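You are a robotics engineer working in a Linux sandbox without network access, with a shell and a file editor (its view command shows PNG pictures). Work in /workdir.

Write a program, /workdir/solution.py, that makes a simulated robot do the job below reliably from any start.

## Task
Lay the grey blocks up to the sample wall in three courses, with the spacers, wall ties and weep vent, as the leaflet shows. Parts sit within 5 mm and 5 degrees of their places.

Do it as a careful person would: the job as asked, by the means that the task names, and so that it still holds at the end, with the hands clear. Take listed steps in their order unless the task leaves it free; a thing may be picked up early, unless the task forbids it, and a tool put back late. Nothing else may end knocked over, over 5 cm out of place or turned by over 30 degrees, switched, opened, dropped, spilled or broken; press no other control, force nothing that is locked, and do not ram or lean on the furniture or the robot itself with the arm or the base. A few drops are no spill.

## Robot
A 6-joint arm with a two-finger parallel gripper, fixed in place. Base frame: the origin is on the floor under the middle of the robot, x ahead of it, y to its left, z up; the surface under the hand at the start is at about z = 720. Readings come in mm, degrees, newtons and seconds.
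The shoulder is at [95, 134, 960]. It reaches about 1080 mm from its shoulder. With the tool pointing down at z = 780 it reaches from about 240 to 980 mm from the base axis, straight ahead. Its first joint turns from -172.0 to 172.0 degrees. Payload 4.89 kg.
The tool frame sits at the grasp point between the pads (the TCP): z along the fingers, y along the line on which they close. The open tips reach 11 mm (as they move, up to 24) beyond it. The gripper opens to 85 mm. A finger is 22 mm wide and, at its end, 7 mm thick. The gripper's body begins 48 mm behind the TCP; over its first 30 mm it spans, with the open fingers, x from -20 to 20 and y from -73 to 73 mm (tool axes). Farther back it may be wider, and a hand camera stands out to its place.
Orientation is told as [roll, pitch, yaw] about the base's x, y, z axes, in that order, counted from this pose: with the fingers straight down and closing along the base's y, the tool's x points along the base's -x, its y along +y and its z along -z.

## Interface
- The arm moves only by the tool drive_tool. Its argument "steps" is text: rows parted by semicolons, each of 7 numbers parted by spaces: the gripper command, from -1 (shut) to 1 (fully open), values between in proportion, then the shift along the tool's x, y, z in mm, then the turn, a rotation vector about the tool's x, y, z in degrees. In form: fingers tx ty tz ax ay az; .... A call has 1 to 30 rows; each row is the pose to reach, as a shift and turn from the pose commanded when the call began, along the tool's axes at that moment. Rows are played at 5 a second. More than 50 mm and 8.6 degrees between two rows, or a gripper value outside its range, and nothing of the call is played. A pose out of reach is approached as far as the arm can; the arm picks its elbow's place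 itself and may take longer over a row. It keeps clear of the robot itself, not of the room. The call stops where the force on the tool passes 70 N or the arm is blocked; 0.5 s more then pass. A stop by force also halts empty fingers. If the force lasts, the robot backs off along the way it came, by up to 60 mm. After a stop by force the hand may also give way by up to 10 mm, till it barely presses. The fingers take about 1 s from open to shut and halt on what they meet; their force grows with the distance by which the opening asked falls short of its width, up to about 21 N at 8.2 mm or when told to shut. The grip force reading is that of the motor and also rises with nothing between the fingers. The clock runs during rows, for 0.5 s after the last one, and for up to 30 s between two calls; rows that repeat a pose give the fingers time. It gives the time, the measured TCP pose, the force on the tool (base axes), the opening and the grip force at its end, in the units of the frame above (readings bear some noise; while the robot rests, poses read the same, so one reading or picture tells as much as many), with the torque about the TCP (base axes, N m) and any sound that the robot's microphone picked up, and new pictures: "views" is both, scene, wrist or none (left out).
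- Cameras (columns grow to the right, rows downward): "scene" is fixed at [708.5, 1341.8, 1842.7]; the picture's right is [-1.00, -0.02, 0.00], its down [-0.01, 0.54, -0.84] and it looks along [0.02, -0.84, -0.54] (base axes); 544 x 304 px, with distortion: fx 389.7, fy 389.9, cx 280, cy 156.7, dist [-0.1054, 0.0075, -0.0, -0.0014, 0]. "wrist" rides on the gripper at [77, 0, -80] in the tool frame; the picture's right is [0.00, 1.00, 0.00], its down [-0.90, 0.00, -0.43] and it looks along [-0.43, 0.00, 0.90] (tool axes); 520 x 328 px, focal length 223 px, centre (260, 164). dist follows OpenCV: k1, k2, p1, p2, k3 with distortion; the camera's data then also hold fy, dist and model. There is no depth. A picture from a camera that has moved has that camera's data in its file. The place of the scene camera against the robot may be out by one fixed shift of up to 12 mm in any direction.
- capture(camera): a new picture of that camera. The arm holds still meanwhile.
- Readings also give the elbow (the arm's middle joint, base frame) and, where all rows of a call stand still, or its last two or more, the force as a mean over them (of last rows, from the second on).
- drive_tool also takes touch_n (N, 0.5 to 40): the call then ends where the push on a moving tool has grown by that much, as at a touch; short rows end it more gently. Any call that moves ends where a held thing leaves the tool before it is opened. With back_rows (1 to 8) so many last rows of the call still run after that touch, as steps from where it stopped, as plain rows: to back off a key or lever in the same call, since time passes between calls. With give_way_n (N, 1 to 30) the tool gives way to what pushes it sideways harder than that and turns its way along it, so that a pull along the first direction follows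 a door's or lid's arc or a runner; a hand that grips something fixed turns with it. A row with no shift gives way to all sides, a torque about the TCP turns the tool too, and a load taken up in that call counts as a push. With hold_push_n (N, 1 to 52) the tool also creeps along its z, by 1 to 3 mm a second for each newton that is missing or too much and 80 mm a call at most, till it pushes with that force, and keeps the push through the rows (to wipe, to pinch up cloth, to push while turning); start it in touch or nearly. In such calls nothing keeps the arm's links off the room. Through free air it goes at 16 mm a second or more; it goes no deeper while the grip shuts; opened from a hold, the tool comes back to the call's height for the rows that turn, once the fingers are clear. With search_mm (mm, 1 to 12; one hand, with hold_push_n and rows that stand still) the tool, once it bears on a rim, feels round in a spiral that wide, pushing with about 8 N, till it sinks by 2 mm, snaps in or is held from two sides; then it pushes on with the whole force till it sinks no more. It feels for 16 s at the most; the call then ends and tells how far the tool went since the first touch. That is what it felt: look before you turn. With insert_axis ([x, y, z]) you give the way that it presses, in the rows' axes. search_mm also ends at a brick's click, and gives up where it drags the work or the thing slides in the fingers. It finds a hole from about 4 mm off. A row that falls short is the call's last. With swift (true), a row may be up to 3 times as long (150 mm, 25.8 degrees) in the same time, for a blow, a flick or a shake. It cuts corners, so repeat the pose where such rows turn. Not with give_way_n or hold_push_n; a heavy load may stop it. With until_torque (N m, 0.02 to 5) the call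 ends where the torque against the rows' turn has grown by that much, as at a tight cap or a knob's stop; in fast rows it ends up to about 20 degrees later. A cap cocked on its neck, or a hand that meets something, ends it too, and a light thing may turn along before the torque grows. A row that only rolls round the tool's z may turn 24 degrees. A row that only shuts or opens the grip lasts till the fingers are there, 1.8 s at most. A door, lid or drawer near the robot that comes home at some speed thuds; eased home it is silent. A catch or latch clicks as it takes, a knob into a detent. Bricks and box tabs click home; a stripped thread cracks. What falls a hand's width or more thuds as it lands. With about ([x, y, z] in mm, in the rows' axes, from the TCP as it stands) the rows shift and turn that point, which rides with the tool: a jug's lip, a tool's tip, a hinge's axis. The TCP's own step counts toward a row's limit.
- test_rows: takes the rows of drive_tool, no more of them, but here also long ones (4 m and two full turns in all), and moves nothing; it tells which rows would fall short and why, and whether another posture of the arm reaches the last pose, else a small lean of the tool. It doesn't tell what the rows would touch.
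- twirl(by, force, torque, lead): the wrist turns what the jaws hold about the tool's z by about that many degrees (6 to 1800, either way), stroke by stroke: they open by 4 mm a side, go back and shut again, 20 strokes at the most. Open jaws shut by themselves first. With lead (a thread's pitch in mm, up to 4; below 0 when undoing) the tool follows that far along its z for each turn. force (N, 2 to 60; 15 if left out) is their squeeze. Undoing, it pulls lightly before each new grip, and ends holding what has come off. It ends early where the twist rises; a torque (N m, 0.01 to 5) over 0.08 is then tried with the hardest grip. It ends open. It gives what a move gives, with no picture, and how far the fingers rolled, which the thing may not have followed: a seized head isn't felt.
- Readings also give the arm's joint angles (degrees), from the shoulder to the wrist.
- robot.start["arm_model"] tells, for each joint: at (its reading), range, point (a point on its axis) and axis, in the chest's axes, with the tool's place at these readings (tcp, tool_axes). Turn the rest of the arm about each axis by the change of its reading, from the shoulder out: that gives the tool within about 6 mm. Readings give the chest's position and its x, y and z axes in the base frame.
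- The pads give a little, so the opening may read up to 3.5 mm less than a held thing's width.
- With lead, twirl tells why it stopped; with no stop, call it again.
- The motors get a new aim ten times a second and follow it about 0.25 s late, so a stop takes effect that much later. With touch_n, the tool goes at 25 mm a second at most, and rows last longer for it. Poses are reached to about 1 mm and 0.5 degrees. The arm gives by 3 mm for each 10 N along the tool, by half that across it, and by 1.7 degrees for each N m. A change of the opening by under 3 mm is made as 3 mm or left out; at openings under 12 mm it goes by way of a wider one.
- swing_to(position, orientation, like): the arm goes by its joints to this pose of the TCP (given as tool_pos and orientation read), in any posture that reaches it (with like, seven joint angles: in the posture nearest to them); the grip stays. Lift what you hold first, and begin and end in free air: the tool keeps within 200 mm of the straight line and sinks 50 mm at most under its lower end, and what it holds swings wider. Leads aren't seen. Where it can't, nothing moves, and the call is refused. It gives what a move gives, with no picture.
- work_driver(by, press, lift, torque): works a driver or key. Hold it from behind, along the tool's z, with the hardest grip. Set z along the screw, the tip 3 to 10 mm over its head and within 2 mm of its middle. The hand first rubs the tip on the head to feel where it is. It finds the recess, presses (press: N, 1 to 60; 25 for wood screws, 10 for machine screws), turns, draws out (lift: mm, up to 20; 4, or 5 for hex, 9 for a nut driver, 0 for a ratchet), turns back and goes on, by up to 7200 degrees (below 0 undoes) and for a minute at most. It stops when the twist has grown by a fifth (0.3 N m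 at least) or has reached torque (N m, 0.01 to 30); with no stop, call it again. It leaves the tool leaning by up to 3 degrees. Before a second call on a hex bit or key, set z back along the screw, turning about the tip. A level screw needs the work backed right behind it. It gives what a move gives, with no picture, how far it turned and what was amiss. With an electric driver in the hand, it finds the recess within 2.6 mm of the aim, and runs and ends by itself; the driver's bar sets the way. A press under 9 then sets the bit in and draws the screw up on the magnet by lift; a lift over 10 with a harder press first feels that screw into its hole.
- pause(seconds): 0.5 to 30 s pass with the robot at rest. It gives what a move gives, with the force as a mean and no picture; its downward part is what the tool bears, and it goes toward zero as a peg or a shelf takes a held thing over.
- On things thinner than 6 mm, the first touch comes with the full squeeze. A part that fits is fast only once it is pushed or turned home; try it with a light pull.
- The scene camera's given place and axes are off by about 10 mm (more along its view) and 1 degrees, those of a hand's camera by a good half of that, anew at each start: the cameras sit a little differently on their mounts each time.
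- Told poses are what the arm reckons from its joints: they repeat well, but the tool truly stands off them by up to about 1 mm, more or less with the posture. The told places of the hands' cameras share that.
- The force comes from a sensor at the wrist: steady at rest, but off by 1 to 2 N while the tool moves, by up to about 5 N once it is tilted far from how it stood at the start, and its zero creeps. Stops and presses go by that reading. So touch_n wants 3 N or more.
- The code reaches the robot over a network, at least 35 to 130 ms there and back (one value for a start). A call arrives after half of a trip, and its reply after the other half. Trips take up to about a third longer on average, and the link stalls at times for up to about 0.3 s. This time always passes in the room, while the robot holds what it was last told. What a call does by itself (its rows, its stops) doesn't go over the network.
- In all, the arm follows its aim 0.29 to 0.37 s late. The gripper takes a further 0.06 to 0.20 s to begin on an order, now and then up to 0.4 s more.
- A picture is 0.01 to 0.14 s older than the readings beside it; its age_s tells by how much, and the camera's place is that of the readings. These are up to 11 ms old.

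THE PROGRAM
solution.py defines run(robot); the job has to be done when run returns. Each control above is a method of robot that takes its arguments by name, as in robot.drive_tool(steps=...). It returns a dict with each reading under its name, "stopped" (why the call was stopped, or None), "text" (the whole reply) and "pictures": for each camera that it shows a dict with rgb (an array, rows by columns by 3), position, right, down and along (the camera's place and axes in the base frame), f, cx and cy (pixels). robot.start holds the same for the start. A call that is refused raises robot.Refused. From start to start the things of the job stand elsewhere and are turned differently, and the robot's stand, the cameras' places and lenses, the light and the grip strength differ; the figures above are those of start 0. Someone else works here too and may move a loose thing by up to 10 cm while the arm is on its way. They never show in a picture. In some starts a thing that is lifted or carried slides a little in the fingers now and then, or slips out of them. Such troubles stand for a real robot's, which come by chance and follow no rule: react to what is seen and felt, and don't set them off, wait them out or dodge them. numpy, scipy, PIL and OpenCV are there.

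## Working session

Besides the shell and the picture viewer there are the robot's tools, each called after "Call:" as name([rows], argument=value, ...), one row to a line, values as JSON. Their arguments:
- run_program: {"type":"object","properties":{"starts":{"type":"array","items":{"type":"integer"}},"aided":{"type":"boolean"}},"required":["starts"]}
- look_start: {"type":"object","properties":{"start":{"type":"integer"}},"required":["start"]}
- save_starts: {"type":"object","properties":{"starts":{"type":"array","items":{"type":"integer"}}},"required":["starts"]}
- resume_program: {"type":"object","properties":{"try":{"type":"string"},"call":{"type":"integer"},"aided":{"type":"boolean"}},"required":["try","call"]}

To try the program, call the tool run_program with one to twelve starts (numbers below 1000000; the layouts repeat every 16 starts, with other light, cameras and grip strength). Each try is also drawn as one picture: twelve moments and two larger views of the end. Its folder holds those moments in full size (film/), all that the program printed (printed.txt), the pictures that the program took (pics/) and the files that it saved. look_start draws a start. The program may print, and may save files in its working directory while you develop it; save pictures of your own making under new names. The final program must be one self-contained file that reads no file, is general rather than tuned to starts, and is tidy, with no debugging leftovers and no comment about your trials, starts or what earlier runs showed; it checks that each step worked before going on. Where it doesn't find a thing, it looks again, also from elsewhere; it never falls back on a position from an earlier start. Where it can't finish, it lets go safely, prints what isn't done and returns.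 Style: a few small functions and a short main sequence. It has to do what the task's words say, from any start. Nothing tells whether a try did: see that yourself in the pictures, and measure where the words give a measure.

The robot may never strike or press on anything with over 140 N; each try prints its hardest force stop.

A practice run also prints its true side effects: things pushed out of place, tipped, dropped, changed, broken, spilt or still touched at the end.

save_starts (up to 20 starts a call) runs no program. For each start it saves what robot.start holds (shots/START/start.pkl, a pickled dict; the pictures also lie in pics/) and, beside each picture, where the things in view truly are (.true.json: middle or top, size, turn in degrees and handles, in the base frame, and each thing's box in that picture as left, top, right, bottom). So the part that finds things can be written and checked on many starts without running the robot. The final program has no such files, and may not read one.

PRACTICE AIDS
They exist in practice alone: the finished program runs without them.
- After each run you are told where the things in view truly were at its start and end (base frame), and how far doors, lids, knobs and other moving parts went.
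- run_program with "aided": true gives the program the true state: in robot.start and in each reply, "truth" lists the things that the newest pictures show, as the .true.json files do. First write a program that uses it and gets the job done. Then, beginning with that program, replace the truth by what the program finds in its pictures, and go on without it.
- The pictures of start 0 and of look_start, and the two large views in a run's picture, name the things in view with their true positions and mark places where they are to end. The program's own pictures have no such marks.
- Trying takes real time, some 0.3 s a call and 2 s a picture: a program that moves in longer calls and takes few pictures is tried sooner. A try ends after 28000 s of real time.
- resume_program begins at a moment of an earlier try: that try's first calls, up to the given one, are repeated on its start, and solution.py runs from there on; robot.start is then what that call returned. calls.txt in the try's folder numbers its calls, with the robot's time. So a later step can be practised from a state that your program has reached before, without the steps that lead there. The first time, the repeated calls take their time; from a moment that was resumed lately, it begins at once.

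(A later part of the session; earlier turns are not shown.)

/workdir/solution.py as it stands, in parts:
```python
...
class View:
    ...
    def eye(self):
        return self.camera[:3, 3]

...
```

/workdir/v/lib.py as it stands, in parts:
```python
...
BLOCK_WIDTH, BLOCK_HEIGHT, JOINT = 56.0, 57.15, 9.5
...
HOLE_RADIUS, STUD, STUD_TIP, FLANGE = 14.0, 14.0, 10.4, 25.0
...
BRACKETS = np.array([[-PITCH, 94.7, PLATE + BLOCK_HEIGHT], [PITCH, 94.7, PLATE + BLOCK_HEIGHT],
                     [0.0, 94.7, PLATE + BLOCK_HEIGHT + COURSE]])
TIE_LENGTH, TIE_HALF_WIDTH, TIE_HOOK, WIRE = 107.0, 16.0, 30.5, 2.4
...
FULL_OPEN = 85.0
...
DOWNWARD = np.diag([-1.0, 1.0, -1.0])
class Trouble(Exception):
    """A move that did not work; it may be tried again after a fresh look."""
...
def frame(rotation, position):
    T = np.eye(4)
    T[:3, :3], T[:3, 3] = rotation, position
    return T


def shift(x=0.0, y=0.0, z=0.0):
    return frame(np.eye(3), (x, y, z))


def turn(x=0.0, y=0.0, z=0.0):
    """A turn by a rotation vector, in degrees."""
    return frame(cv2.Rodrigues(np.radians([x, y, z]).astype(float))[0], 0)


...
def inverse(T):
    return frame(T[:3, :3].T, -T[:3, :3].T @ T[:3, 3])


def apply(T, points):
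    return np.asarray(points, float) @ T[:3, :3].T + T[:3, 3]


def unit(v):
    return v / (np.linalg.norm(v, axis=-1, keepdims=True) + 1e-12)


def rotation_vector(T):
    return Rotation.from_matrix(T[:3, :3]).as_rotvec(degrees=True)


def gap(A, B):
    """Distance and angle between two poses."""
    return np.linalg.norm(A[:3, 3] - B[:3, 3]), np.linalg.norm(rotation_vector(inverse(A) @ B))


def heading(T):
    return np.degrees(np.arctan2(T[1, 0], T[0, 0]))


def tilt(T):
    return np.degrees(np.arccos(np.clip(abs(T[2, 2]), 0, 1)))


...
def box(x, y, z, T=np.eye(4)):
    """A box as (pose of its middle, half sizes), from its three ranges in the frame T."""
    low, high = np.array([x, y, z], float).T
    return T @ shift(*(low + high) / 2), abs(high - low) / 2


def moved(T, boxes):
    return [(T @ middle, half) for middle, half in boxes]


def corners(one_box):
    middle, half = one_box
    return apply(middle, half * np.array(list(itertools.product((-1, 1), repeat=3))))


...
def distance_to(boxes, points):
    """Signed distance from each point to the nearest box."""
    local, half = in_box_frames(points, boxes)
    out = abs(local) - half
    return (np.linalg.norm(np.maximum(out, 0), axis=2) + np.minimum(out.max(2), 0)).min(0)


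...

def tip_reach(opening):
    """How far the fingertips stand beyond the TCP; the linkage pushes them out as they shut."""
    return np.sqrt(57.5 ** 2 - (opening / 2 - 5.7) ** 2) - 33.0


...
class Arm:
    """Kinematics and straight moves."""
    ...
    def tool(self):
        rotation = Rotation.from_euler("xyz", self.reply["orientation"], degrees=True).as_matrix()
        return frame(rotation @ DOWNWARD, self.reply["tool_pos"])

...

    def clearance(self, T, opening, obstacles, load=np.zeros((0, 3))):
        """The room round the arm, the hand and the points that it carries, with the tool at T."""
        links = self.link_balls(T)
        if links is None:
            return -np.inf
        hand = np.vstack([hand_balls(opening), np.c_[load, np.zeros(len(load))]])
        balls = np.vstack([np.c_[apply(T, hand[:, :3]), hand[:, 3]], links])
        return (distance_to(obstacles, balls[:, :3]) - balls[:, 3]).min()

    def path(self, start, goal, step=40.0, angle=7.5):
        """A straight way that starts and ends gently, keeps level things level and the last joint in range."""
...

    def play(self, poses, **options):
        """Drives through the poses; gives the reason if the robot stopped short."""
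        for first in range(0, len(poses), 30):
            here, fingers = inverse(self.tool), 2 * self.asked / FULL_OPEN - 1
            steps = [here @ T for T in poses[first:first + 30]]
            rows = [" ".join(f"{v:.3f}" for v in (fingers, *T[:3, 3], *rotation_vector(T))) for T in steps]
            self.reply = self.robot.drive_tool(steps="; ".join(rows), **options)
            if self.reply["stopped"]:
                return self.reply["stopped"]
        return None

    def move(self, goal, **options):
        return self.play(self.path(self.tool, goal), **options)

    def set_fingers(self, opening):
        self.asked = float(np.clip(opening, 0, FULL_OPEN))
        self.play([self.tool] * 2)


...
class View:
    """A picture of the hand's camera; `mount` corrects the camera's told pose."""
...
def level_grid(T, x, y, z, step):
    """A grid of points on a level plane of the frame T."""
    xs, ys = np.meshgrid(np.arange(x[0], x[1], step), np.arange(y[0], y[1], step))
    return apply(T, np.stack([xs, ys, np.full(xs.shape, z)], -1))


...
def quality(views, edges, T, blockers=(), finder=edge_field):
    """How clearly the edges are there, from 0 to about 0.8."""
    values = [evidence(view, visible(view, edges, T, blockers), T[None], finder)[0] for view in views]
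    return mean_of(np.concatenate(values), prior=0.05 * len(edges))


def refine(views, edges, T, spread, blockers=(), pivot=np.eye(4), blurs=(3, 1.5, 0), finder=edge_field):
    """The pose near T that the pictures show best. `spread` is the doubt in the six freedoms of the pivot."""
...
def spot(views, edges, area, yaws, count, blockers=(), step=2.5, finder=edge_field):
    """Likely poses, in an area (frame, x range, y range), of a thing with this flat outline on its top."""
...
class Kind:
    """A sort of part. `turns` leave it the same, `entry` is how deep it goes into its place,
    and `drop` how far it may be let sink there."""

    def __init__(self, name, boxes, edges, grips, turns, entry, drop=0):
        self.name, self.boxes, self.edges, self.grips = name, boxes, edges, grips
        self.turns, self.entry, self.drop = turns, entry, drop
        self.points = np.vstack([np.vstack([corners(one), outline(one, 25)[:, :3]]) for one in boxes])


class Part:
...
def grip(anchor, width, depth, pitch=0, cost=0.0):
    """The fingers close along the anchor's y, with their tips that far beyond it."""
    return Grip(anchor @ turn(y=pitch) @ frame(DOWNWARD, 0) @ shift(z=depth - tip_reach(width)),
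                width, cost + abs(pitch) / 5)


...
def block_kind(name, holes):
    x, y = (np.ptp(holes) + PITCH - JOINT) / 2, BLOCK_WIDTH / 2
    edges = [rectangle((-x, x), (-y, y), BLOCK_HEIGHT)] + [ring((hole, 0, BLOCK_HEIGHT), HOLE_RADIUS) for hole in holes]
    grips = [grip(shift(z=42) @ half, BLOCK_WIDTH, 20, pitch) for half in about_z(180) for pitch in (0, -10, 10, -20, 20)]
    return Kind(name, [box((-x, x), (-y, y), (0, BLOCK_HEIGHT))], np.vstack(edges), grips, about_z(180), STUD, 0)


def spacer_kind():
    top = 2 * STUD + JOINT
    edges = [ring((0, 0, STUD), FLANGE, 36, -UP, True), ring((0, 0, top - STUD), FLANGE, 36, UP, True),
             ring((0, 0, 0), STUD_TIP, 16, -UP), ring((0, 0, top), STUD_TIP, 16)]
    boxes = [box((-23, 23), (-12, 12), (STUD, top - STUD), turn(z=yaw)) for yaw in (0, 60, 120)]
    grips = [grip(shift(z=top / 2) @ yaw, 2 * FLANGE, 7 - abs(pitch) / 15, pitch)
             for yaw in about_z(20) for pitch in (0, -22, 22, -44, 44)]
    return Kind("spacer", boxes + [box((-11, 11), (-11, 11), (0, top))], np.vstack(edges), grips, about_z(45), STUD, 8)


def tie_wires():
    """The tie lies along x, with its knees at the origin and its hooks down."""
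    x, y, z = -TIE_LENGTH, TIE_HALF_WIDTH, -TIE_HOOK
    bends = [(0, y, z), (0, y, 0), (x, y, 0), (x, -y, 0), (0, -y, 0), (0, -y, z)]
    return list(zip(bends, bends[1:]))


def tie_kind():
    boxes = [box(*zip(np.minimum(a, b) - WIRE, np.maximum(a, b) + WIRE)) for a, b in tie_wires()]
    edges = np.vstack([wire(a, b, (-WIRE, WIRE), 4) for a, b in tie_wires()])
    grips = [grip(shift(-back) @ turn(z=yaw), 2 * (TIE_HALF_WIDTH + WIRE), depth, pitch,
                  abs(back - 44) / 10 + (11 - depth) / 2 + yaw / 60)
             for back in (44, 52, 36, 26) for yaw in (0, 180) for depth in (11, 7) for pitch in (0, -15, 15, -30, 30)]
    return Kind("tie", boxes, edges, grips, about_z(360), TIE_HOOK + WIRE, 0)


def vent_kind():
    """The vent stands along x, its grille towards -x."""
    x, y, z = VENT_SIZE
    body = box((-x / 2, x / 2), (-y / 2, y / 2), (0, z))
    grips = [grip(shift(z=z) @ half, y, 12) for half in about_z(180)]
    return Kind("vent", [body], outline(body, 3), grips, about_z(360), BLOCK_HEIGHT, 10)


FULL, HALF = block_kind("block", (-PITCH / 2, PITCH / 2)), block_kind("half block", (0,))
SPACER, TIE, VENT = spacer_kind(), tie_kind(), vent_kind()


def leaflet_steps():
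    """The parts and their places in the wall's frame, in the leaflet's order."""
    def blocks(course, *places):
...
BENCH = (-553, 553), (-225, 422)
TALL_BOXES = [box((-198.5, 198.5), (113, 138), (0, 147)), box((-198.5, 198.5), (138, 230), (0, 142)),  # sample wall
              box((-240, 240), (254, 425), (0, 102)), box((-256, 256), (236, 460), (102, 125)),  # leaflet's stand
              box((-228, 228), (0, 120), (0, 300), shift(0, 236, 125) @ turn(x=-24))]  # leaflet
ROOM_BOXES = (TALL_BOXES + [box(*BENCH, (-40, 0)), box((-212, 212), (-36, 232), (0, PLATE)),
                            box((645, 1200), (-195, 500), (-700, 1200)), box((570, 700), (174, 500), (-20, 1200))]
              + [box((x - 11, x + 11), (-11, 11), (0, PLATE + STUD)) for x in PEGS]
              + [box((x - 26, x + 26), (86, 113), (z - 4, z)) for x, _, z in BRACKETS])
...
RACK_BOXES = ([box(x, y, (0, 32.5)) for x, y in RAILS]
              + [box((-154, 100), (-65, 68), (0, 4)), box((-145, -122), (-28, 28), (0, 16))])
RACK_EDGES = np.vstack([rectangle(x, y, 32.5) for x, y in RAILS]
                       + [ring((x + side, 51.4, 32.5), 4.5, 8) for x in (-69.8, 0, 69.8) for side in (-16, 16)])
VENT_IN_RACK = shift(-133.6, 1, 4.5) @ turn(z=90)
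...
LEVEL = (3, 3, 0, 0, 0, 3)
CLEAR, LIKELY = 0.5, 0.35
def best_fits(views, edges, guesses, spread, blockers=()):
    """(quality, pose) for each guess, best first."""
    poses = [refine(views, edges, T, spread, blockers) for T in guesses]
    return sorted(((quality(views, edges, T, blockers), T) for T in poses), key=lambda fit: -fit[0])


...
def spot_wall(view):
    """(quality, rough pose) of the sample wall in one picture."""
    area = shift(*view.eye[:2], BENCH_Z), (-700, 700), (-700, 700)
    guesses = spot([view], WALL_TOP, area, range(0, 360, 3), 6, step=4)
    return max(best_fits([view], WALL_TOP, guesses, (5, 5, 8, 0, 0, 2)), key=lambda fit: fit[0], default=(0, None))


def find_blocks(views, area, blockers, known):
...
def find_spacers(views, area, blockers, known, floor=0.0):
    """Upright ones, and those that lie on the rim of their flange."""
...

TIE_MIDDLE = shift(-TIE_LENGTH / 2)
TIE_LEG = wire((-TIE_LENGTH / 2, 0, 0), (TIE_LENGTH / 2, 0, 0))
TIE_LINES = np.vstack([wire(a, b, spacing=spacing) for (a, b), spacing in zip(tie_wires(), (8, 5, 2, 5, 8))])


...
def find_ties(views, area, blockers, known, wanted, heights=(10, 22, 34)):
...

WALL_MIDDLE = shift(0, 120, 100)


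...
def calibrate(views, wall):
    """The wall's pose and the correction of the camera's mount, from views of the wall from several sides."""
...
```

View /workdir/v/a.png

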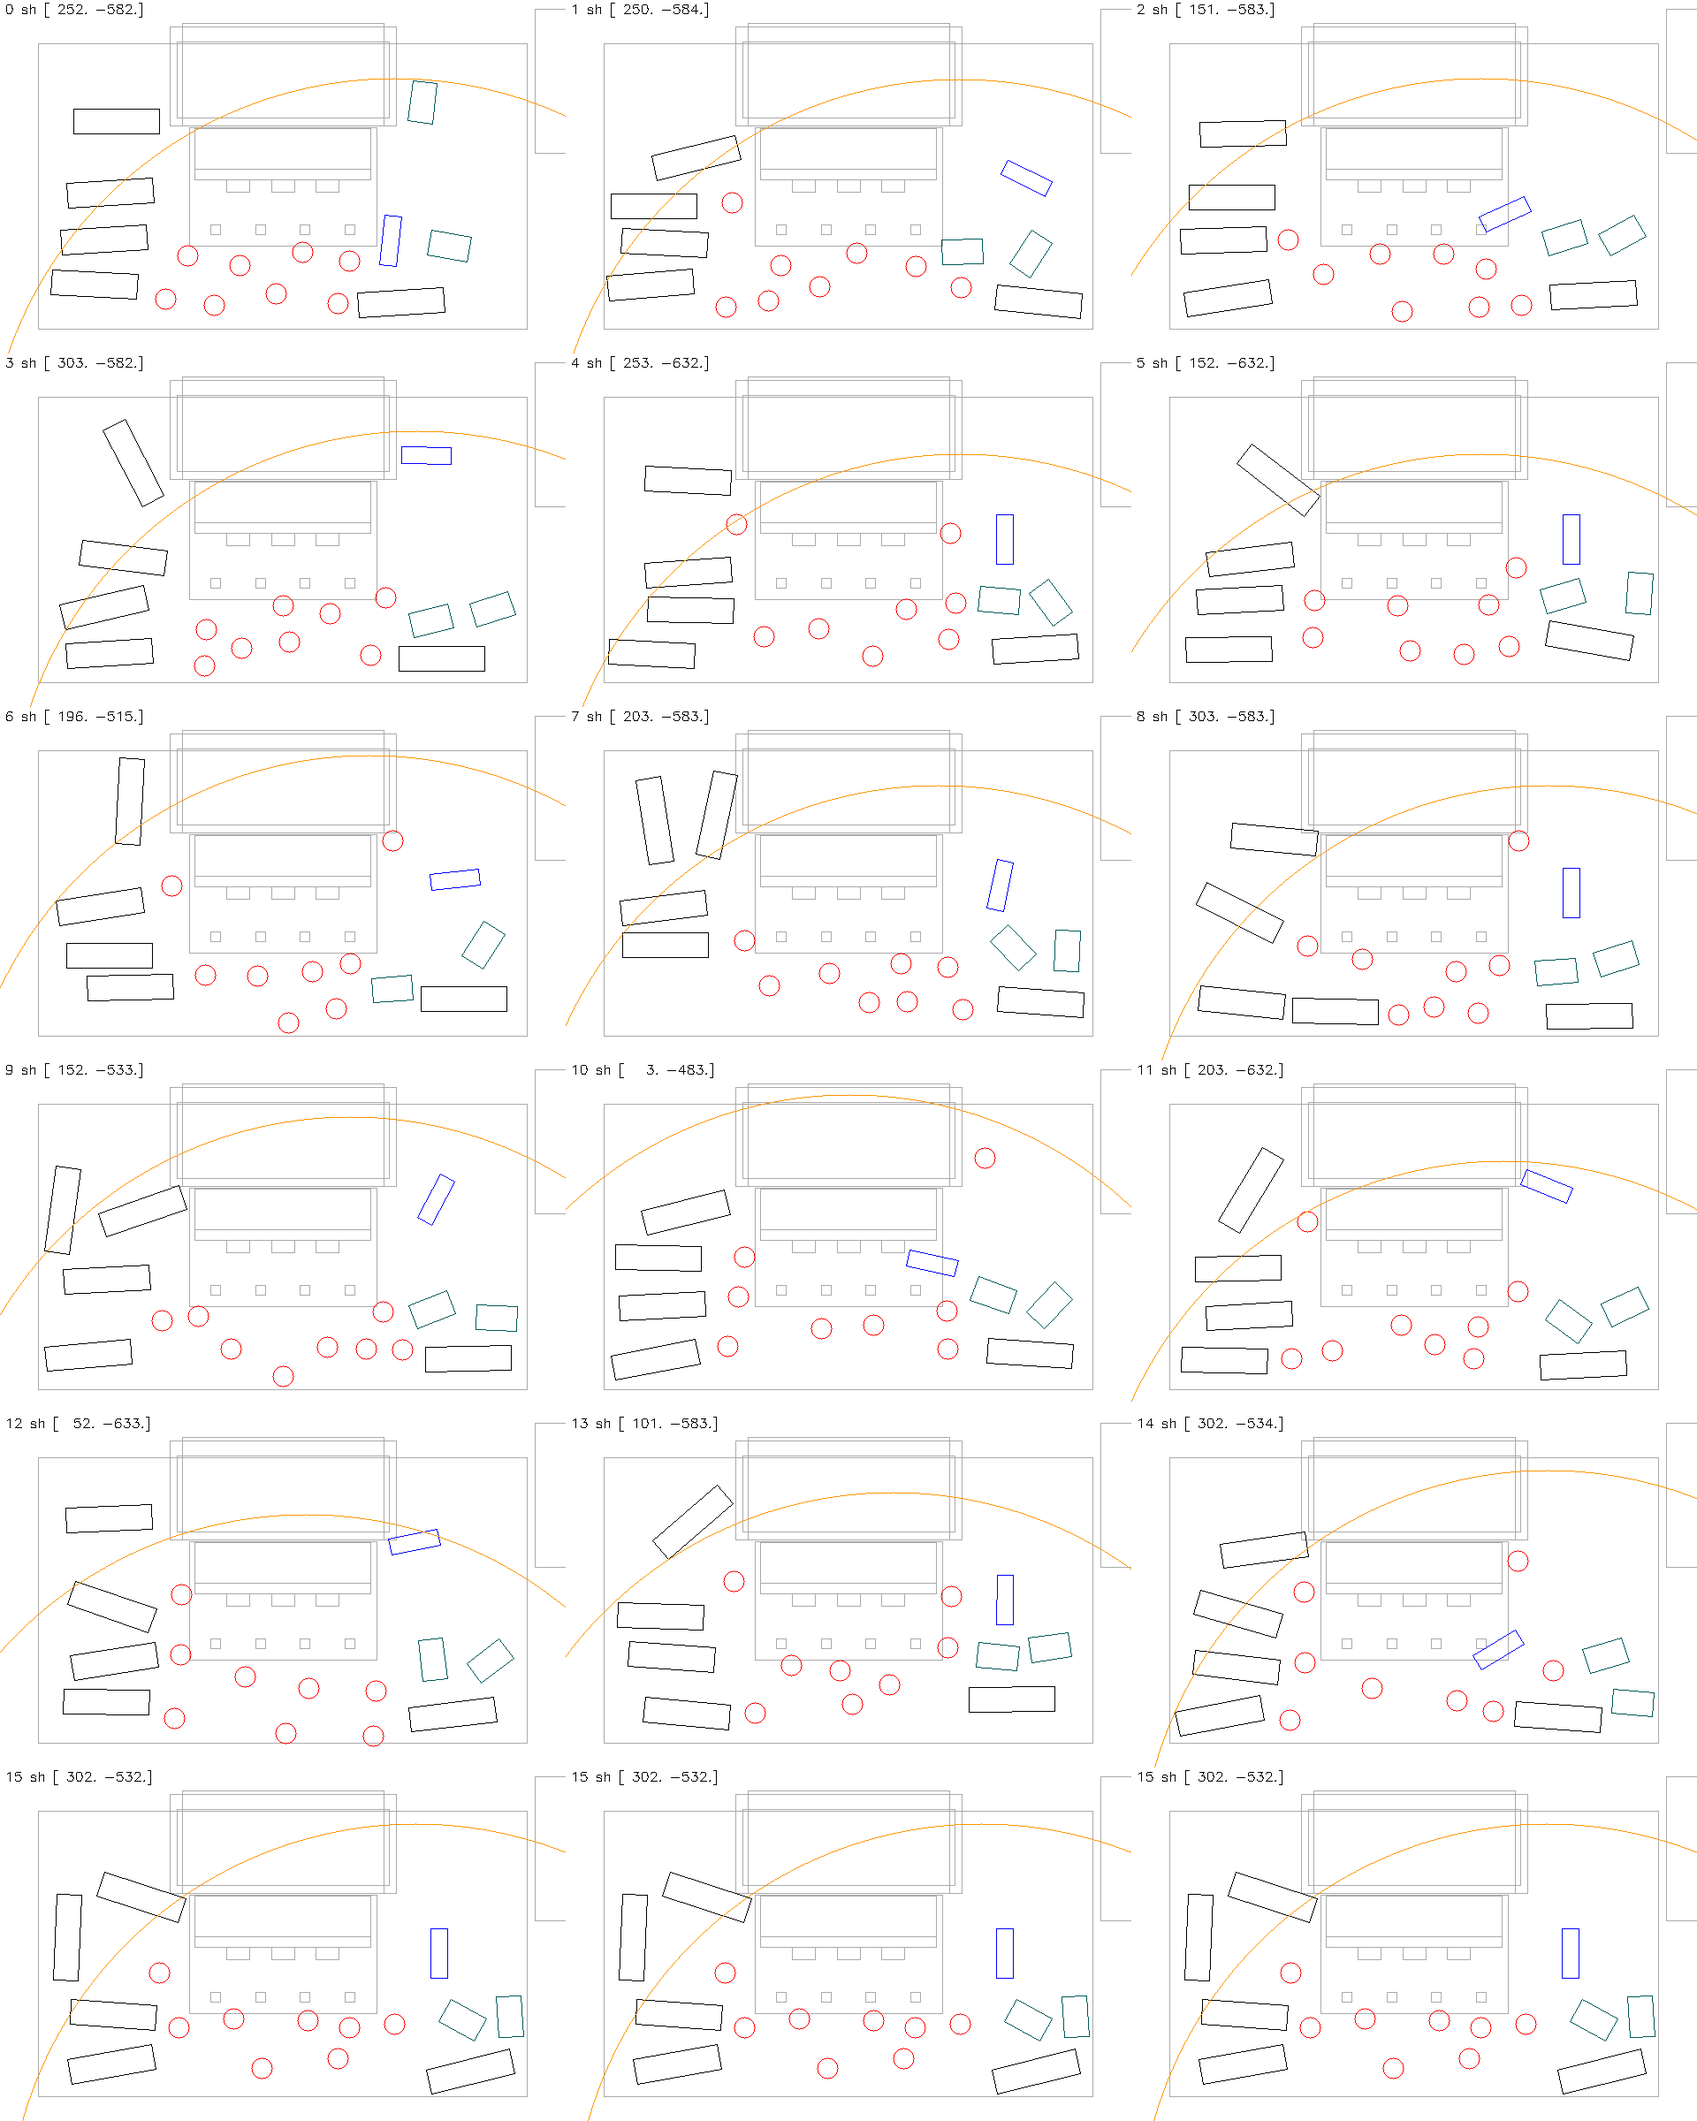

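```bash
cd /workdir; cat > src/f_site.py <<'E'


# ---------------------------------------------------------------- moving about and looking

# A viewpoint is a target in the wall's frame and the bearing, lean and distance from which it is seen.
WALL_VIEWS = [((0, 110, 100), 90, 10, 330), ((-40, 100, 100), 20, 25, 260), ((0, 60, 100), -40, 0, 240),
              ((0, 90, 100), 90, 40, 300), ((0, 100, 100), 90, 5, 220), ((40, 100, 100), 160, 25, 260),
              ((0, 40, 100), 230, 0, 240)]
BENCH_VIEWS = [((-350, -80, 0), 180, 15, 400), ((-380, 150, 0), 170, 28, 430), ((-370, 230, 0), 110, 30, 430),
               ((-380, 60, 0), 100, 25, 420), ((-80, -70, 0), 90, 10, 400), ((150, -70, 0), 90, 10, 400),
               ((400, 80, 0), 100, 25, 380), ((380, 280, 0), 90, 20, 380), ((400, 170, 0), 0, 22, 380),
               ((380, -60, 0), 20, 20, 380)]
LOOKING_DOWN = frame([[0, 1, 0], [1, 0, 0], [0, 0, -1]], 0)
HEADROOM = box(*BENCH, (0, BLOCK_HEIGHT))
IN_FRONT = (50, -130, 0)


class Site:
    """The robot and what it knows of the bench. The pose of `held` is in the tool's frame."""

    def __init__(self, robot):
        self.robot, self.arm, self.mount = robot, Arm(robot), np.zeros(6)
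        self.camera = inverse(self.arm.tool) @ self.view().told
        self.wall, self.rack, self.loose, self.laid, self.held = None, [], [], [], None

    def view(self):
        return View(self.arm.reply["pictures"]["wrist"], self.arm.tool, self.arm.opening, self.mount)

    def snap(self):
        self.arm.reply = self.robot.capture(camera="wrist")
        return self.view()

    def obstacles(self, but=None):
        parts = [part for part in self.loose + self.laid if part is not but]
        return moved(self.wall, ROOM_BOXES) + self.rack + boxes_of(parts)

    def go(self, *stops, **options):
        """Drives straight from stop to stop; it is trouble if anything ends the move."""
        stopped = self.arm.play(self.arm.route(self.arm.tool, *stops), **options)
        if stopped:
            raise Trouble(stopped)


def boxes_of(parts):
    return [one for part in parts for one in part.boxes]


def detour(site, T, height, share):
    """The pose T raised to a height over the bench and drawn by a share towards the wall's front."""
    towards = share * (apply(site.wall, IN_FRONT) - T[:3, 3])
    return shift(*towards[:2], max(0, site.wall[2, 3] + height - T[2, 3])) @ T


def travel(site, goal):
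    """Goes through free air by the shortest way that leaves room, over anything that may lie on the bench."""
    arm, start = site.arm, site.arm.tool
    obstacles = site.obstacles() + moved(site.wall, [HEADROOM])
    load = site.held.points if site.held else NO_LOAD

    def room(T):
        return arm.clearance(T, round(arm.asked), obstacles, load)

    def length(stops):
        return sum(gap(a, b)[0] for a, b in zip([start] + stops, stops))
    ways = [[detour(site, start, height, share), detour(site, goal, height, share), goal]
            for height in (0, 140, 180, 220, 260, 320) for share in (0, 0.25, 0.5, 1)]
    least, best = min(room(start), room(goal), 4) - 2, (np.inf, None)
    for stops in sorted(ways, key=length):
        cost = length(stops)
        for T in arm.route(start, *stops, step=15, angle=5):
            if cost >= best[0]:
                break
            free = room(T)
            cost += np.inf if free < least else max(0, 20 - free) ** 2 / 4
        if cost < best[0]:
            best = cost, stops
    if best[1] is None:
        raise Trouble("there is no clear way for the arm")
    site.go(*best[1])


def look(site, viewpoints):
    """Pictures from as near to the viewpoints as there is room for."""
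    views, obstacles = [], site.obstacles() + moved(site.wall, [HEADROOM])
    changes = sorted(itertools.product(range(-60, 61, 15), range(-20, 31, 10)), key=lambda c: abs(c[0]) / 15 + abs(c[1]) / 10)
    for target, bearing, lean, distance in viewpoints:
        poses = (site.wall @ shift(*target) @ turn(z=bearing + more) @ turn(y=-lean - steeper) @ LOOKING_DOWN
                 @ shift(z=-distance) @ inverse(site.camera) for more, steeper in changes)
        T = next((T for T in poses if site.arm.clearance(T, FULL_OPEN, obstacles) > 15), None)
        if T is not None:
            travel(site, T)
            views.append(site.snap())
    return views


def find_wall(site):
    """Finds the sample wall from high up, then measures it and the camera's mount from near by."""
    home = site.arm.tool
    for swing in (0, -45, 45, -90, 90):
        site.go(shift(*home[:2, 3], 1230) @ turn(z=swing) @ turn(y=-12) @ frame(DOWNWARD, 0))
        grade, site.wall = spot_wall(site.snap())
        if grade < CLEAR:
            continue
        grade, site.wall = spot_wall(*look(site, [((0, 60, 100), 90, 15, 420)]))
        if grade > CLEAR:
            site.wall, site.mount = calibrate(look(site, WALL_VIEWS), site.wall)
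            return
    raise Trouble("the sample wall is not to be seen")


def survey(site, swing=0):
    """Finds the rack and all loose parts anew; `swing` turns the bearings for another look."""
    site.arm.asked = FULL_OPEN
    views = look(site, [(target, bearing + swing, *rest) for target, bearing, *rest in BENCH_VIEWS])
    area, laid = (site.wall, (-590, 590), (-260, 440)), site.laid
    blockers = moved(site.wall, TALL_BOXES) + boxes_of(laid)
    rack = find_rack(views, area, blockers)
    site.rack = moved(rack, RACK_BOXES)
    found = find_blocks(views, area, blockers, laid)
    blockers += boxes_of(found)
    found += find_spacers(views, area, blockers, laid + found)
    found += find_ties(views, area, blockers, laid + found, len(BRACKETS) - sum(part.kind is TIE for part in laid))
    if not any(part.kind is VENT for part in laid):
        found += find_vent(views, area, blockers + site.rack, rack)
    site.loose = found
    LOG(site, "survey", views=views)  #dev
E
cat > src/g_plan.py <<'E'


# ---------------------------------------------------------------- choosing how to take a part

Plan = namedtuple("Plan", "cost part grip opening goal")
APPROACH = 70.0
SLACK = 10.0
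KEEP_FREE = box((-199, 199), (-28, 113), (0, 300))


def crowding(room):
    """The cost of having only that much room."""
    return np.inf if room < 1.5 else max(0, 8 - room)


def way_in(T):
    return [T @ shift(z=-back) for back in (APPROACH, 40, 20, 0)]


def way_out(kind, T):
    """Straight up out of its seat, then back along the fingers."""
    free = shift(z=kind.entry + 3) @ T
    return [free, free @ shift(z=kind.entry - APPROACH)]


def hover_height(site, kind, goal):
    return max(kind.entry + 20, site.wall[2, 3] + APPROACH - Part(kind, goal).points[:, 2].min())


def ways_to_take(site, part, grips):
    """Plans without a goal, for the grips that the hand can come to, cheapest first."""
    obstacles, plans = site.obstacles(part), []
    for one in grips:
        T = part.pose @ one.pose
        if T[2, 2] > -0.5 or (shut := crowding(site.arm.clearance(T, one.width, obstacles))) == np.inf:
            continue
        for play in (26, 16, 9):
            opening = min(one.width + play, FULL_OPEN)
            room = min(site.arm.clearance(pose, opening, obstacles) for pose in way_in(T))
            cost = one.cost + tilt(T) / 10 + max(shut, crowding(room)) + (26 - play) / 6
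            plans.append(Plan(cost, part, one, opening, None))
    return sorted((plan for plan in plans if plan.cost < np.inf), key=lambda plan: plan.cost)


def can_lift(site, plan):
    kind, obstacles = plan.part.kind, site.obstacles(plan.part)
    load = apply(inverse(plan.grip.pose), kind.points)
    return all(site.arm.clearance(T, plan.grip.width, obstacles, load) > 0
               for T in way_out(kind, plan.part.pose @ plan.grip.pose))


def room_to_put(site, kind, goal, hold, width, but=None):
    """The room for the hand where it leaves a part that it holds like that."""
    T, obstacles = shift(z=kind.drop) @ goal @ inverse(hold), site.obstacles(but)
    poses = way_in(T) + [shift(z=hover_height(site, kind, goal)) @ T]
    return min(site.arm.clearance(pose, width + SLACK, obstacles) for pose in poses)


def best_plan(site, parts, goals):
    """The cheapest way to take one of the parts and put it at one of the goals; None if there is none."""
    best = Plan(np.inf, None, None, None, None)
    takes = [plan for part in parts for plan in ways_to_take(site, part, part.kind.grips)]
    for plan in sorted(takes, key=lambda plan: plan.cost):
        if plan.cost >= best.cost:
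            break
        if not can_lift(site, plan):
            continue
        part, one = plan.part, plan.grip
        for goal in goals:
            room = room_to_put(site, part.kind, goal, inverse(one.pose), one.width, part)
            twist = site.arm.roll(goal @ one.pose) - site.arm.roll(part.pose @ one.pose)
            cost = plan.cost + max(crowding(room) - 4, 0) + abs(twist) / 180
            if cost < best.cost:
                best = plan._replace(cost=cost, goal=goal)
    return best if best.part else None


def in_the_way(site):
    zone = moved(site.wall, [KEEP_FREE])
    return [part for part in site.loose if distance_to(zone, part.points).min() < 4]


def free_places(site, kind, near, but=None):
    """Poses in which a part may rest on the bench with room round it, nearest first."""
    spots = level_grid(site.wall, (-480, 481), (-150, 251), 0, 40).reshape(-1, 3)
    obstacles = site.obstacles(but) + moved(site.wall, [KEEP_FREE])
    for spot_ in sorted(spots, key=lambda point: np.linalg.norm(point - near)):
        for yaw in about_z(90):
            T = frame(site.wall[:3, :3], spot_) @ yaw @ kind.rest
            points = Part(kind, T).points
            points[:, 2] = site.wall[2, 3] + 30
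            if distance_to(obstacles, points).min() > 25 and distance_to(moved(site.wall, [HEADROOM]), points).max() < -25:
                yield T


def trail(block, end, direction, steps):
    """The poses of a block whose end is pulled that way, 12 mm at a time, while the other end trails."""
    lead, tail, poses = apply(block, (end, 0, 0)), apply(block, (-np.sign(end) * 50, 0, 0)), []
    span = np.linalg.norm(lead - tail)
    for _ in range(steps):
        lead = lead + 12 * direction
        tail = lead + span * unit(tail - lead)
        x, y, _ = np.sign(end) * (lead - tail)
        poses.append(shift(*lead) @ turn(z=np.degrees(np.arctan2(y, x))) @ shift(-end))
    return poses


def drag_plan(site, block, goals):
    """(plan, poses of the block) to pull a block by one end to where it can be lifted; None if there is none."""
    obstacles = site.obstacles(block)
    beside = [one for one in obstacles if corners(one)[:, 2].max() > site.wall[2, 3] + 1]
    least = min(distance_to(beside, block.points).min(), 6) - 1
    inwards = unit((site.arm.shoulder - block.pose[:3, 3]) * [1, 1, 0])
    for plan in ways_to_take(site, block, END_GRIPS)[:40:2]:
        end = apply(plan.grip.pose, (0, 0, 0))[0]
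        for swing in (0, -20, 20, -40, 40, -60, 60, -80, 80):
            poses = trail(block.pose, end, apply(turn(z=swing), inwards), 25)
            for count, T in enumerate(poses, 1):
                if distance_to(beside, Part(FULL, T).points).min() < least \
                        or site.arm.clearance(T @ plan.grip.pose, plan.opening, obstacles) < 1.5:
                    break
                if count % 4 == 0 and liftable_at(site, block, T, goals):
                    return plan, poses[:count]
    return None


def liftable_at(site, block, T, goals):
    """Whether the block could be laid with ease if it stood at T."""
    pose, block.pose = block.pose, T
    plan = best_plan(site, [block], goals)
    block.pose = pose
    return plan is not None and plan.cost < 9
E
cat > src/h_act.py <<'E'


# ---------------------------------------------------------------- taking and laying

def fit_part(views, part, spread, blockers):
    """(quality, pose) of a part near where it is thought to be."""
    kind, pivot = part.kind, shift(*part.kind.points.mean(0))
    T = refine(views, kind.edges, part.pose, spread, blockers, pivot, (5, 3, 1.5, 0))
    return quality(views, kind.edges, T, blockers), T


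def confirm(site, part, views, spread, within):
    """Measures a loose part again; it is trouble if it is not there any more."""
    grade, T = fit_part(views, part, spread, site.obstacles(part))
    LOG(site, "confirm", part, views, T, grade)  #dev
    if grade < LIKELY or np.linalg.norm(Part(part.kind, T).points - part.points, axis=1).mean() > within:
        raise Trouble(f"the {part.kind.name} is not where it was")
    part.pose = T


def inspect(site, part):
    """Measures a part that may lie askew from three sides."""
    target = apply(inverse(site.wall), part.points.mean(0))
    views = look(site, [(target, bearing, 25, 210) for bearing in (10, 90, 170)])
    confirm(site, part, views, (2, 2, 3, 4, 3, 2), 10)


def grasp(site, plan):
    """Comes to the part, sees that it is still between the fingers, and shuts them."""
    part, arm = plan.part, site.arm
    arm.asked = plan.opening
    travel(site, way_in(part.pose @ plan.grip.pose)[0])
    confirm(site, part, [site.snap()], part.kind.sliding, 8)
    site.go(part.pose @ plan.grip.pose @ shift(z=20 - APPROACH))
    site.go(part.pose @ plan.grip.pose, touch_n=5)
    confirm(site, part, [site.snap()], part.kind.sliding, 4)
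    arm.set_fingers(0)
    LOG(site, f"shut {arm.opening}")  #dev
    if abs(arm.opening + 1 - plan.grip.width) > 5:
        raise Trouble(f"the {part.kind.name} is not in the fingers")


def take(site, plan):
    grasp(site, plan)
    kind = plan.part.kind
    site.loose.remove(plan.part)
    site.held = Part(kind, inverse(plan.grip.pose))
    site.go(*way_out(kind, site.arm.tool))


def measure_held(site):
    """Sees how the part sits in the fingers now, and gives its pose."""
    view, held = site.snap(), site.held
    grade, T = fit_part([view], Part(held.kind, view.tool @ held.pose), held.kind.slipping, site.obstacles())
    LOG(site, "held", Part(held.kind, view.tool @ held.pose), [view], T, grade)  #dev
    if grade > LIKELY - 0.1:
        held.pose = inverse(view.tool) @ T
    return view.tool @ held.pose


def is_seated(kind, T, goal):
    offsets = Part(kind, T).points - Part(kind, goal).points
    return np.linalg.norm(offsets.mean(0)[:2]) < 4.5 and offsets[:, 2].mean() < kind.drop + 3 and np.ptp(offsets[:, 2]) < 7


def release(site):
    """Opens the fingers a little and draws them back."""
    site.arm.set_fingers(site.arm.opening + SLACK)
    site.held = None
    site.go(site.arm.tool @ shift(z=-APPROACH))


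def put(site, goal):
    """Lowers the held part into its place by touch, trying beside it if it rides on something, and lets go."""
    arm, held, kind = site.arm, site.held, site.held.kind
    travel(site, shift(z=hover_height(site, kind, goal)) @ goal @ inverse(held.pose))
    for x, y in ((0, 0), (0, 0), (1, 0), (-1, 0), (0, 1), (0, -1)):
        measure_held(site)
        if room_to_put(site, kind, goal, held.pose, round(arm.opening)) < -1:
            raise Trouble(f"the {kind.name} has slid too far in the fingers")
        target = goal @ shift(2 * x, 2 * y) @ inverse(held.pose)
        site.go(shift(z=kind.entry + 8) @ target)
        site.go(shift(z=kind.entry + 4) @ target)
        stopped = arm.move(shift(z=-kind.touch / 2) @ target, touch_n=kind.touch)
        LOG(site, f"down {stopped and stopped[:40]} {(inverse(target) @ arm.tool)[:3, 3].round(1)}")  #dev
        if arm.opening < 2:
            raise Trouble(f"the {kind.name} has slipped out")
        if is_seated(kind, measure_held(site), goal):
            release(site)
            return Part(kind, goal)
        site.go(shift(z=kind.entry + 12) @ target)
    raise Trouble(f"the {kind.name} does not go into its place")


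def set_aside(site, part):
    """Moves a loose part to a free place, right way up."""
    places = list(itertools.islice(free_places(site, part.kind, part.pose[:3, 3], part), 24))
    plan = best_plan(site, [part], places)
    if plan is None:
        raise Trouble(f"a {part.kind.name} cannot be taken where it lies")
    take(site, plan)
    site.loose.append(put(site, plan.goal))


def drag(site, plan, poses):
    """Pulls a block along the bench by one end."""
    grasp(site, plan)
    hold = inverse(plan.part.pose) @ site.arm.tool
    plan.part.pose = poses[-1]
    stopped = site.arm.play([T @ hold for T in poses + poses[-1:]])
    site.arm.set_fingers(FULL_OPEN)
    site.go(site.arm.tool @ shift(z=-APPROACH))
    raise Trouble(stopped or "a block was pulled nearer")


def advance(site, kind, goal):
    """Does the next thing that is needed to lay a part; true once it is laid."""
    goals = [goal @ same for same in kind.turns]
    parts = [part for part in site.loose if part.kind is kind]
    for part in in_the_way(site)[:1]:
        if part.kind is TIE:
            inspect(site, part)
        set_aside(site, part)
        return False
    if not parts:
        raise Trouble(f"no {kind.name} is to be seen")
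    plan = best_plan(site, parts, goals)
    if plan and (kind in (TIE, VENT) or tilt(plan.part.pose) > 5):
        inspect(site, plan.part)
        plan = best_plan(site, [plan.part], goals)
    if plan is None:
        for part in parts:
            if kind is FULL and (pull := drag_plan(site, part, goals)):
                drag(site, *pull)
        set_aside(site, parts[0])
        return False
    LOG(site, f"plan {kind.name} cost {plan.cost:.1f} open {plan.opening} tilt {tilt(plan.part.pose @ plan.grip.pose):.0f}")  #dev
    take(site, plan)
    part = put(site, plan.goal)
    site.loose.append(part)
    confirm(site, part, [site.snap()], (2, 2, 2, 0, 0, kind.sliding[5]), 4)
    site.loose.remove(part)
    site.laid.append(part)
    return True


def get_clear(site):
    """After trouble: sets down what is still held and draws the hand back."""
    if site.held and site.arm.opening > 2:
        kind = site.held.kind
        site.go(*way_out(kind, site.arm.tool))
        for goal in free_places(site, kind, site.arm.tool[:3, 3]):
            if room_to_put(site, kind, goal, site.held.pose, round(site.arm.opening)) > 1:
                site.loose.append(put(site, goal))
                return
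    release(site)


def lay(site, kind, goal):
    for attempt in range(10):
        try:
            if advance(site, kind, goal):
                return
        except Trouble as trouble:
            print(f"looking again: {trouble}")
            get_clear(site)
            survey(site, (0, 25, -25)[attempt % 3])
    raise Trouble(f"the {kind.name} could not be laid")


def run(robot):
    site, steps = Site(robot), leaflet_steps()
    try:
        find_wall(site)
        survey(site)
        for kind, place in steps:
            lay(site, kind, site.wall @ place)
    except Trouble as trouble:
        print(f"stopped: {trouble}; not laid:", ", ".join(kind.name for kind, _ in steps[len(site.laid):]))
E
python3 - <<'E'
import re
p='/workdir/src/'
s=open(p+'b_arm.py').read()
s=s.replace("load=np.zeros((0, 3))","load=NO_LOAD").replace("def tip_reach(","NO_LOAD = np.zeros((0, 3))\n\n\ndef tip_reach(")
s=s.replace('''    def play(self, poses''','''    def route(self, *stops, **sizes):
        """The paths from each stop to the next."""
        legs = [(a, b) for a, b in zip(stops, stops[1:]) if b is stops[-1] or max(gap(a, b)) > 0.01]
        return [T for a, b in legs for T in self.path(a, b, **sizes)]

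    def play(self, poses''')
open(p+'b_arm.py','w').write(s)
s=open(p+'d_things.py').read()
s=s.replace('''    """A sort of part. `turns` leave it the same, `entry` is how deep it goes into its place,
    and `drop` how far it may be let sink there."""

    def __init__(self, name, boxes, edges, grips, turns, entry, drop=0):
        self.name, self.boxes, self.edges, self.grips = name, boxes, edges, grips
        self.turns, self.entry, self.drop = turns, entry, drop
''','''    """A sort of part. `turns` leave it the same, `entry` is how deep it goes into its place, `drop` how far
    it may be let sink there, `touch` the push that shows it is down, and `rest` how it lies on the bench.
    `sliding` and `slipping` are the doubts in its pose on the bench and in the fingers."""

    def __init__(self, name, boxes, edges, grips, turns, entry, drop=0, touch=4, rest=np.eye(4),
                 sliding=(3, 3, 0, 0, 0, 2), slipping=(3, 0.5, 3, 0.5, 3, 0.5)):
        self.name, self.boxes, self.edges, self.grips, self.turns = name, boxes, edges, grips, turns
        self.entry, self.drop, self.touch, self.rest = entry, drop, touch, rest
        self.sliding, self.slipping = sliding, slipping
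''')
s=s.replace("about_z(180), STUD, 0)","about_z(180), STUD,\n                touch=4 + 0.1 * x)")
s=s.replace("about_z(45), STUD, 8)","about_z(45), STUD, 8,\n                sliding=(3, 3, 0, 0, 0, 0), slipping=(2, 2, 2, 3, 3, 0))")
s=s.replace('''    return Kind("tie", boxes, edges, grips, about_z(360), TIE_HOOK + WIRE, 0)''','''    grips += [grip(shift(-40, side * TIE_HALF_WIDTH) @ turn(x=roll) @ half, 2 * WIRE, 7, cost=15)
              for side in (-1, 1) for roll in range(0, 360, 15) for half in about_z(180)]
    rest = turn(y=-15.5) @ shift(-TIE_MIDDLE[0, 3])
    return Kind("tie", boxes, edges, grips, about_z(360), TIE_HOOK + WIRE, rest=shift(z=17) @ rest,
                slipping=(2, 1, 2, 3, 3, 1))''')
s=s.replace("def tie_wires():","TIE_MIDDLE = shift(-TIE_LENGTH / 2)\n\n\ndef tie_wires():")
s=s.replace('''SPACER, TIE, VENT = spacer_kind(), tie_kind(), vent_kind()
''','''SPACER, TIE, VENT = spacer_kind(), tie_kind(), vent_kind()
END_GRIPS = [grip(half @ shift(end, 0, 45) @ turn(x=roll) @ turn(z=yaw), BLOCK_WIDTH, 20, pitch, abs(roll) / 2 + (80 - end) / 20)
             for half in about_z(180) for end in (80, 60) for roll in (0, -10, 10, -20, 20, -30, 30, -37, 37)
             for yaw in (0, 180) for pitch in range(-60, 61, 10)]
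''')
open(p+'d_things.py','w').write(s)
s=open(p+'e_find.py').read()
s=s.replace("TIE_MIDDLE = shift(-TIE_LENGTH / 2)\n","")
s=s.replace('''WALL_MIDDLE = shift(0, 120, 100)
''','''def find_rack(views, area, blockers):
    return best_fits(views, RACK_EDGES, spot(views, RACK_EDGES, area, range(0, 360, 4), 3, blockers), LEVEL, blockers)[0][1]


def find_vent(views, area, blockers, rack):
    grade, T = best_fits(views, VENT.edges, [rack @ VENT_IN_RACK], (2, 2, 2, 0, 0, 2), blockers)[0]
    return [Part(VENT, T)] if grade > LIKELY else []


WALL_MIDDLE = shift(0, 120, 100)
''')
open(p+'e_find.py','w').write(s)
E
cat > src/z_dev.py <<'E'


import pickle as _pk
_EVENTS=[]
_NAMES={'block':'slim block','half block':'slim half block','spacer':'joint spacer','tie':'wall tie','vent':'weep vent'}
def _fmt(site,T):
    L=inverse(site.wall)@T
    return ' '.join(f'{v:.1f}' for v in L[:3,3])+' | '+' '.join(f'{v:.1f}' for v in Rotation.from_matrix(L[:3,:3]).as_euler('xyz',degrees=True))
def LOG(site,tag,part=None,views=(),T=None,grade=None):
    r=site.arm.reply; line=f"[{site.robot.n} t{r['time_s']:.0f}] {tag}"
    truth=r.get('truth')
    if tag=='survey':
        line+=' '+', '.join(f"{p.kind.name}({(inverse(site.wall)@p.pose)[0,3]:.0f},{(inverse(site.wall)@p.pose)[1,3]:.0f}{'' if tilt(p.pose)<3 else ',t%d'%tilt(p.pose)})" for p in site.loose)
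    if part is not None:
        d=inverse(part.pose)@T
        line+=f" {part.kind.name} q{grade:.2f} at {_fmt(site,T)} d "+' '.join(f'{v:.1f}' for v in np.r_[d[:3,3],rotation_vector(d)])
        if truth:
            P=Part(part.kind,np.eye(4)).points; c=apply(T,(P.min(0)+P.max(0))/2)
            t=min(truth,key=lambda t:np.linalg.norm(c-t['centre']))
            line+=f" ERR {((c-t['centre'])@site.wall[:3,:3]).round(1)} yaw {(heading(T)-t['yaw']+45)%90-45:.1f} tilt {t.get('tilt')}"
    print(line)
    _EVENTS.append(dict(n=site.robot.n,tag=tag,wall=site.wall,mount=site.mount,rack=site.rack,truth=truth,T=T,grade=grade,
        part=part and (part.kind.name,part.pose),views=[({k:v for k,v in w.shot[0].items() if k!='rgb'},)+w.shot[1:] for w in views],
        loose=[(p.kind.name,p.pose) for p in site.loose if p is not part],laid=[(p.kind.name,p.pose) for p in site.laid]))
class _Robot:
    def __init__(self,robot): self.robot,self.start,self.Refused,self.n=robot,robot.start,robot.Refused,0
    def __getattr__(self,name):
        def call(**k):
            self.n+=1; r=getattr(self.robot,name)(**k)
            for p in (r.get('pictures') or {}).values(): p['n']=self.n
            return r
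        return call
_run=run
def run(robot):
    np.set_printoptions(suppress=True,precision=1,linewidth=170)
    try: _run(_Robot(robot))
    finally: _pk.dump(_EVENTS,open('events.pkl','wb'))
E
cat > build.sh <<'E'
#!/bin/bash
# build.sh dev|final
cd /workdir/src
cat [a-h]_*.py > ../v/lib.py; echo 'def LOG(*a,**k): pass' >> ../v/lib.py
if [ "$1" = final ]; then cat [a-h]_*.py | grep -v '#dev$' > ../solution.py
else cat [a-h]_*.py z_dev.py > ../solution.py; fi
python3 -m py_compile ../solution.py && wc -l ../solution.py
E
chmod +x build.sh; ./build.sh dev; ls runs/008_start0/pics | head -5; head -12 runs/008_start0/calls.txt | cut -c1-200; cat runs/008_start0/pics/*wrist.json | head -c 900
```

```text
1199 ../solution.py
000_scene.json
000_scene.png
000_wrist.json
000_wrist.png
005_wrist.json
1 2.1 s drive_tool
2 7.0 s drive_tool
3 8.8 s drive_tool
4 8.9 s capture
5 15.5 s drive_tool
6 15.5 s capture
7 17.4 s drive_tool
8 19.7 s drive_tool
9 21.6 s drive_tool
10 21.6 s capture
11 28.2 s drive_tool
12 28.3 s capture
{"position": [483.4, 9.8, 1180.0], "right": [0.0021, 1.0, 0.0009], "down": [0.9032, -0.0023, 0.4292], "along": [0.4292, 0.0, -0.9032], "f": 222.7, "cx": 260.0, "cy": 164.0, "age_s": 0.024}{"position": [316.3, -424.2, 823.5], "right": [0.7057, -0.7085, 0.0006], "down": [-0.0551, -0.054, 0.997], "along": [-0.7064, -0.7036, -0.0772], "f": 222.7, "cx": 260.0, "cy": 164.0, "age_s": 0.047}{"position": [220.5, -524.7, 825.2], "right": [0.6907, -0.7222, 0.0369], "down": [-0.086, -0.0313, 0.9958], "along": [-0.7179, -0.691, -0.0837], "f": 222.7, "cx": 260.0, "cy": 164.0, "age_s": 0.043}{"position": [428.9, -537.0, 823.8], "right": [0.7085, -0.7057, -0.0021], "down": [-0.0522, -0.0552, 0.9972], "along": [-0.7038, -0.7064, -0.0759], "f": 222.7, "cx": 260.0, "cy": 164.0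, "age_s": 0.043}{"position": [332.8, -637.4, 824.0], "right": [0.695, -0.7184, 0.0313], "down": [-0.0786, -0.0327, 0.9963], "along"
```

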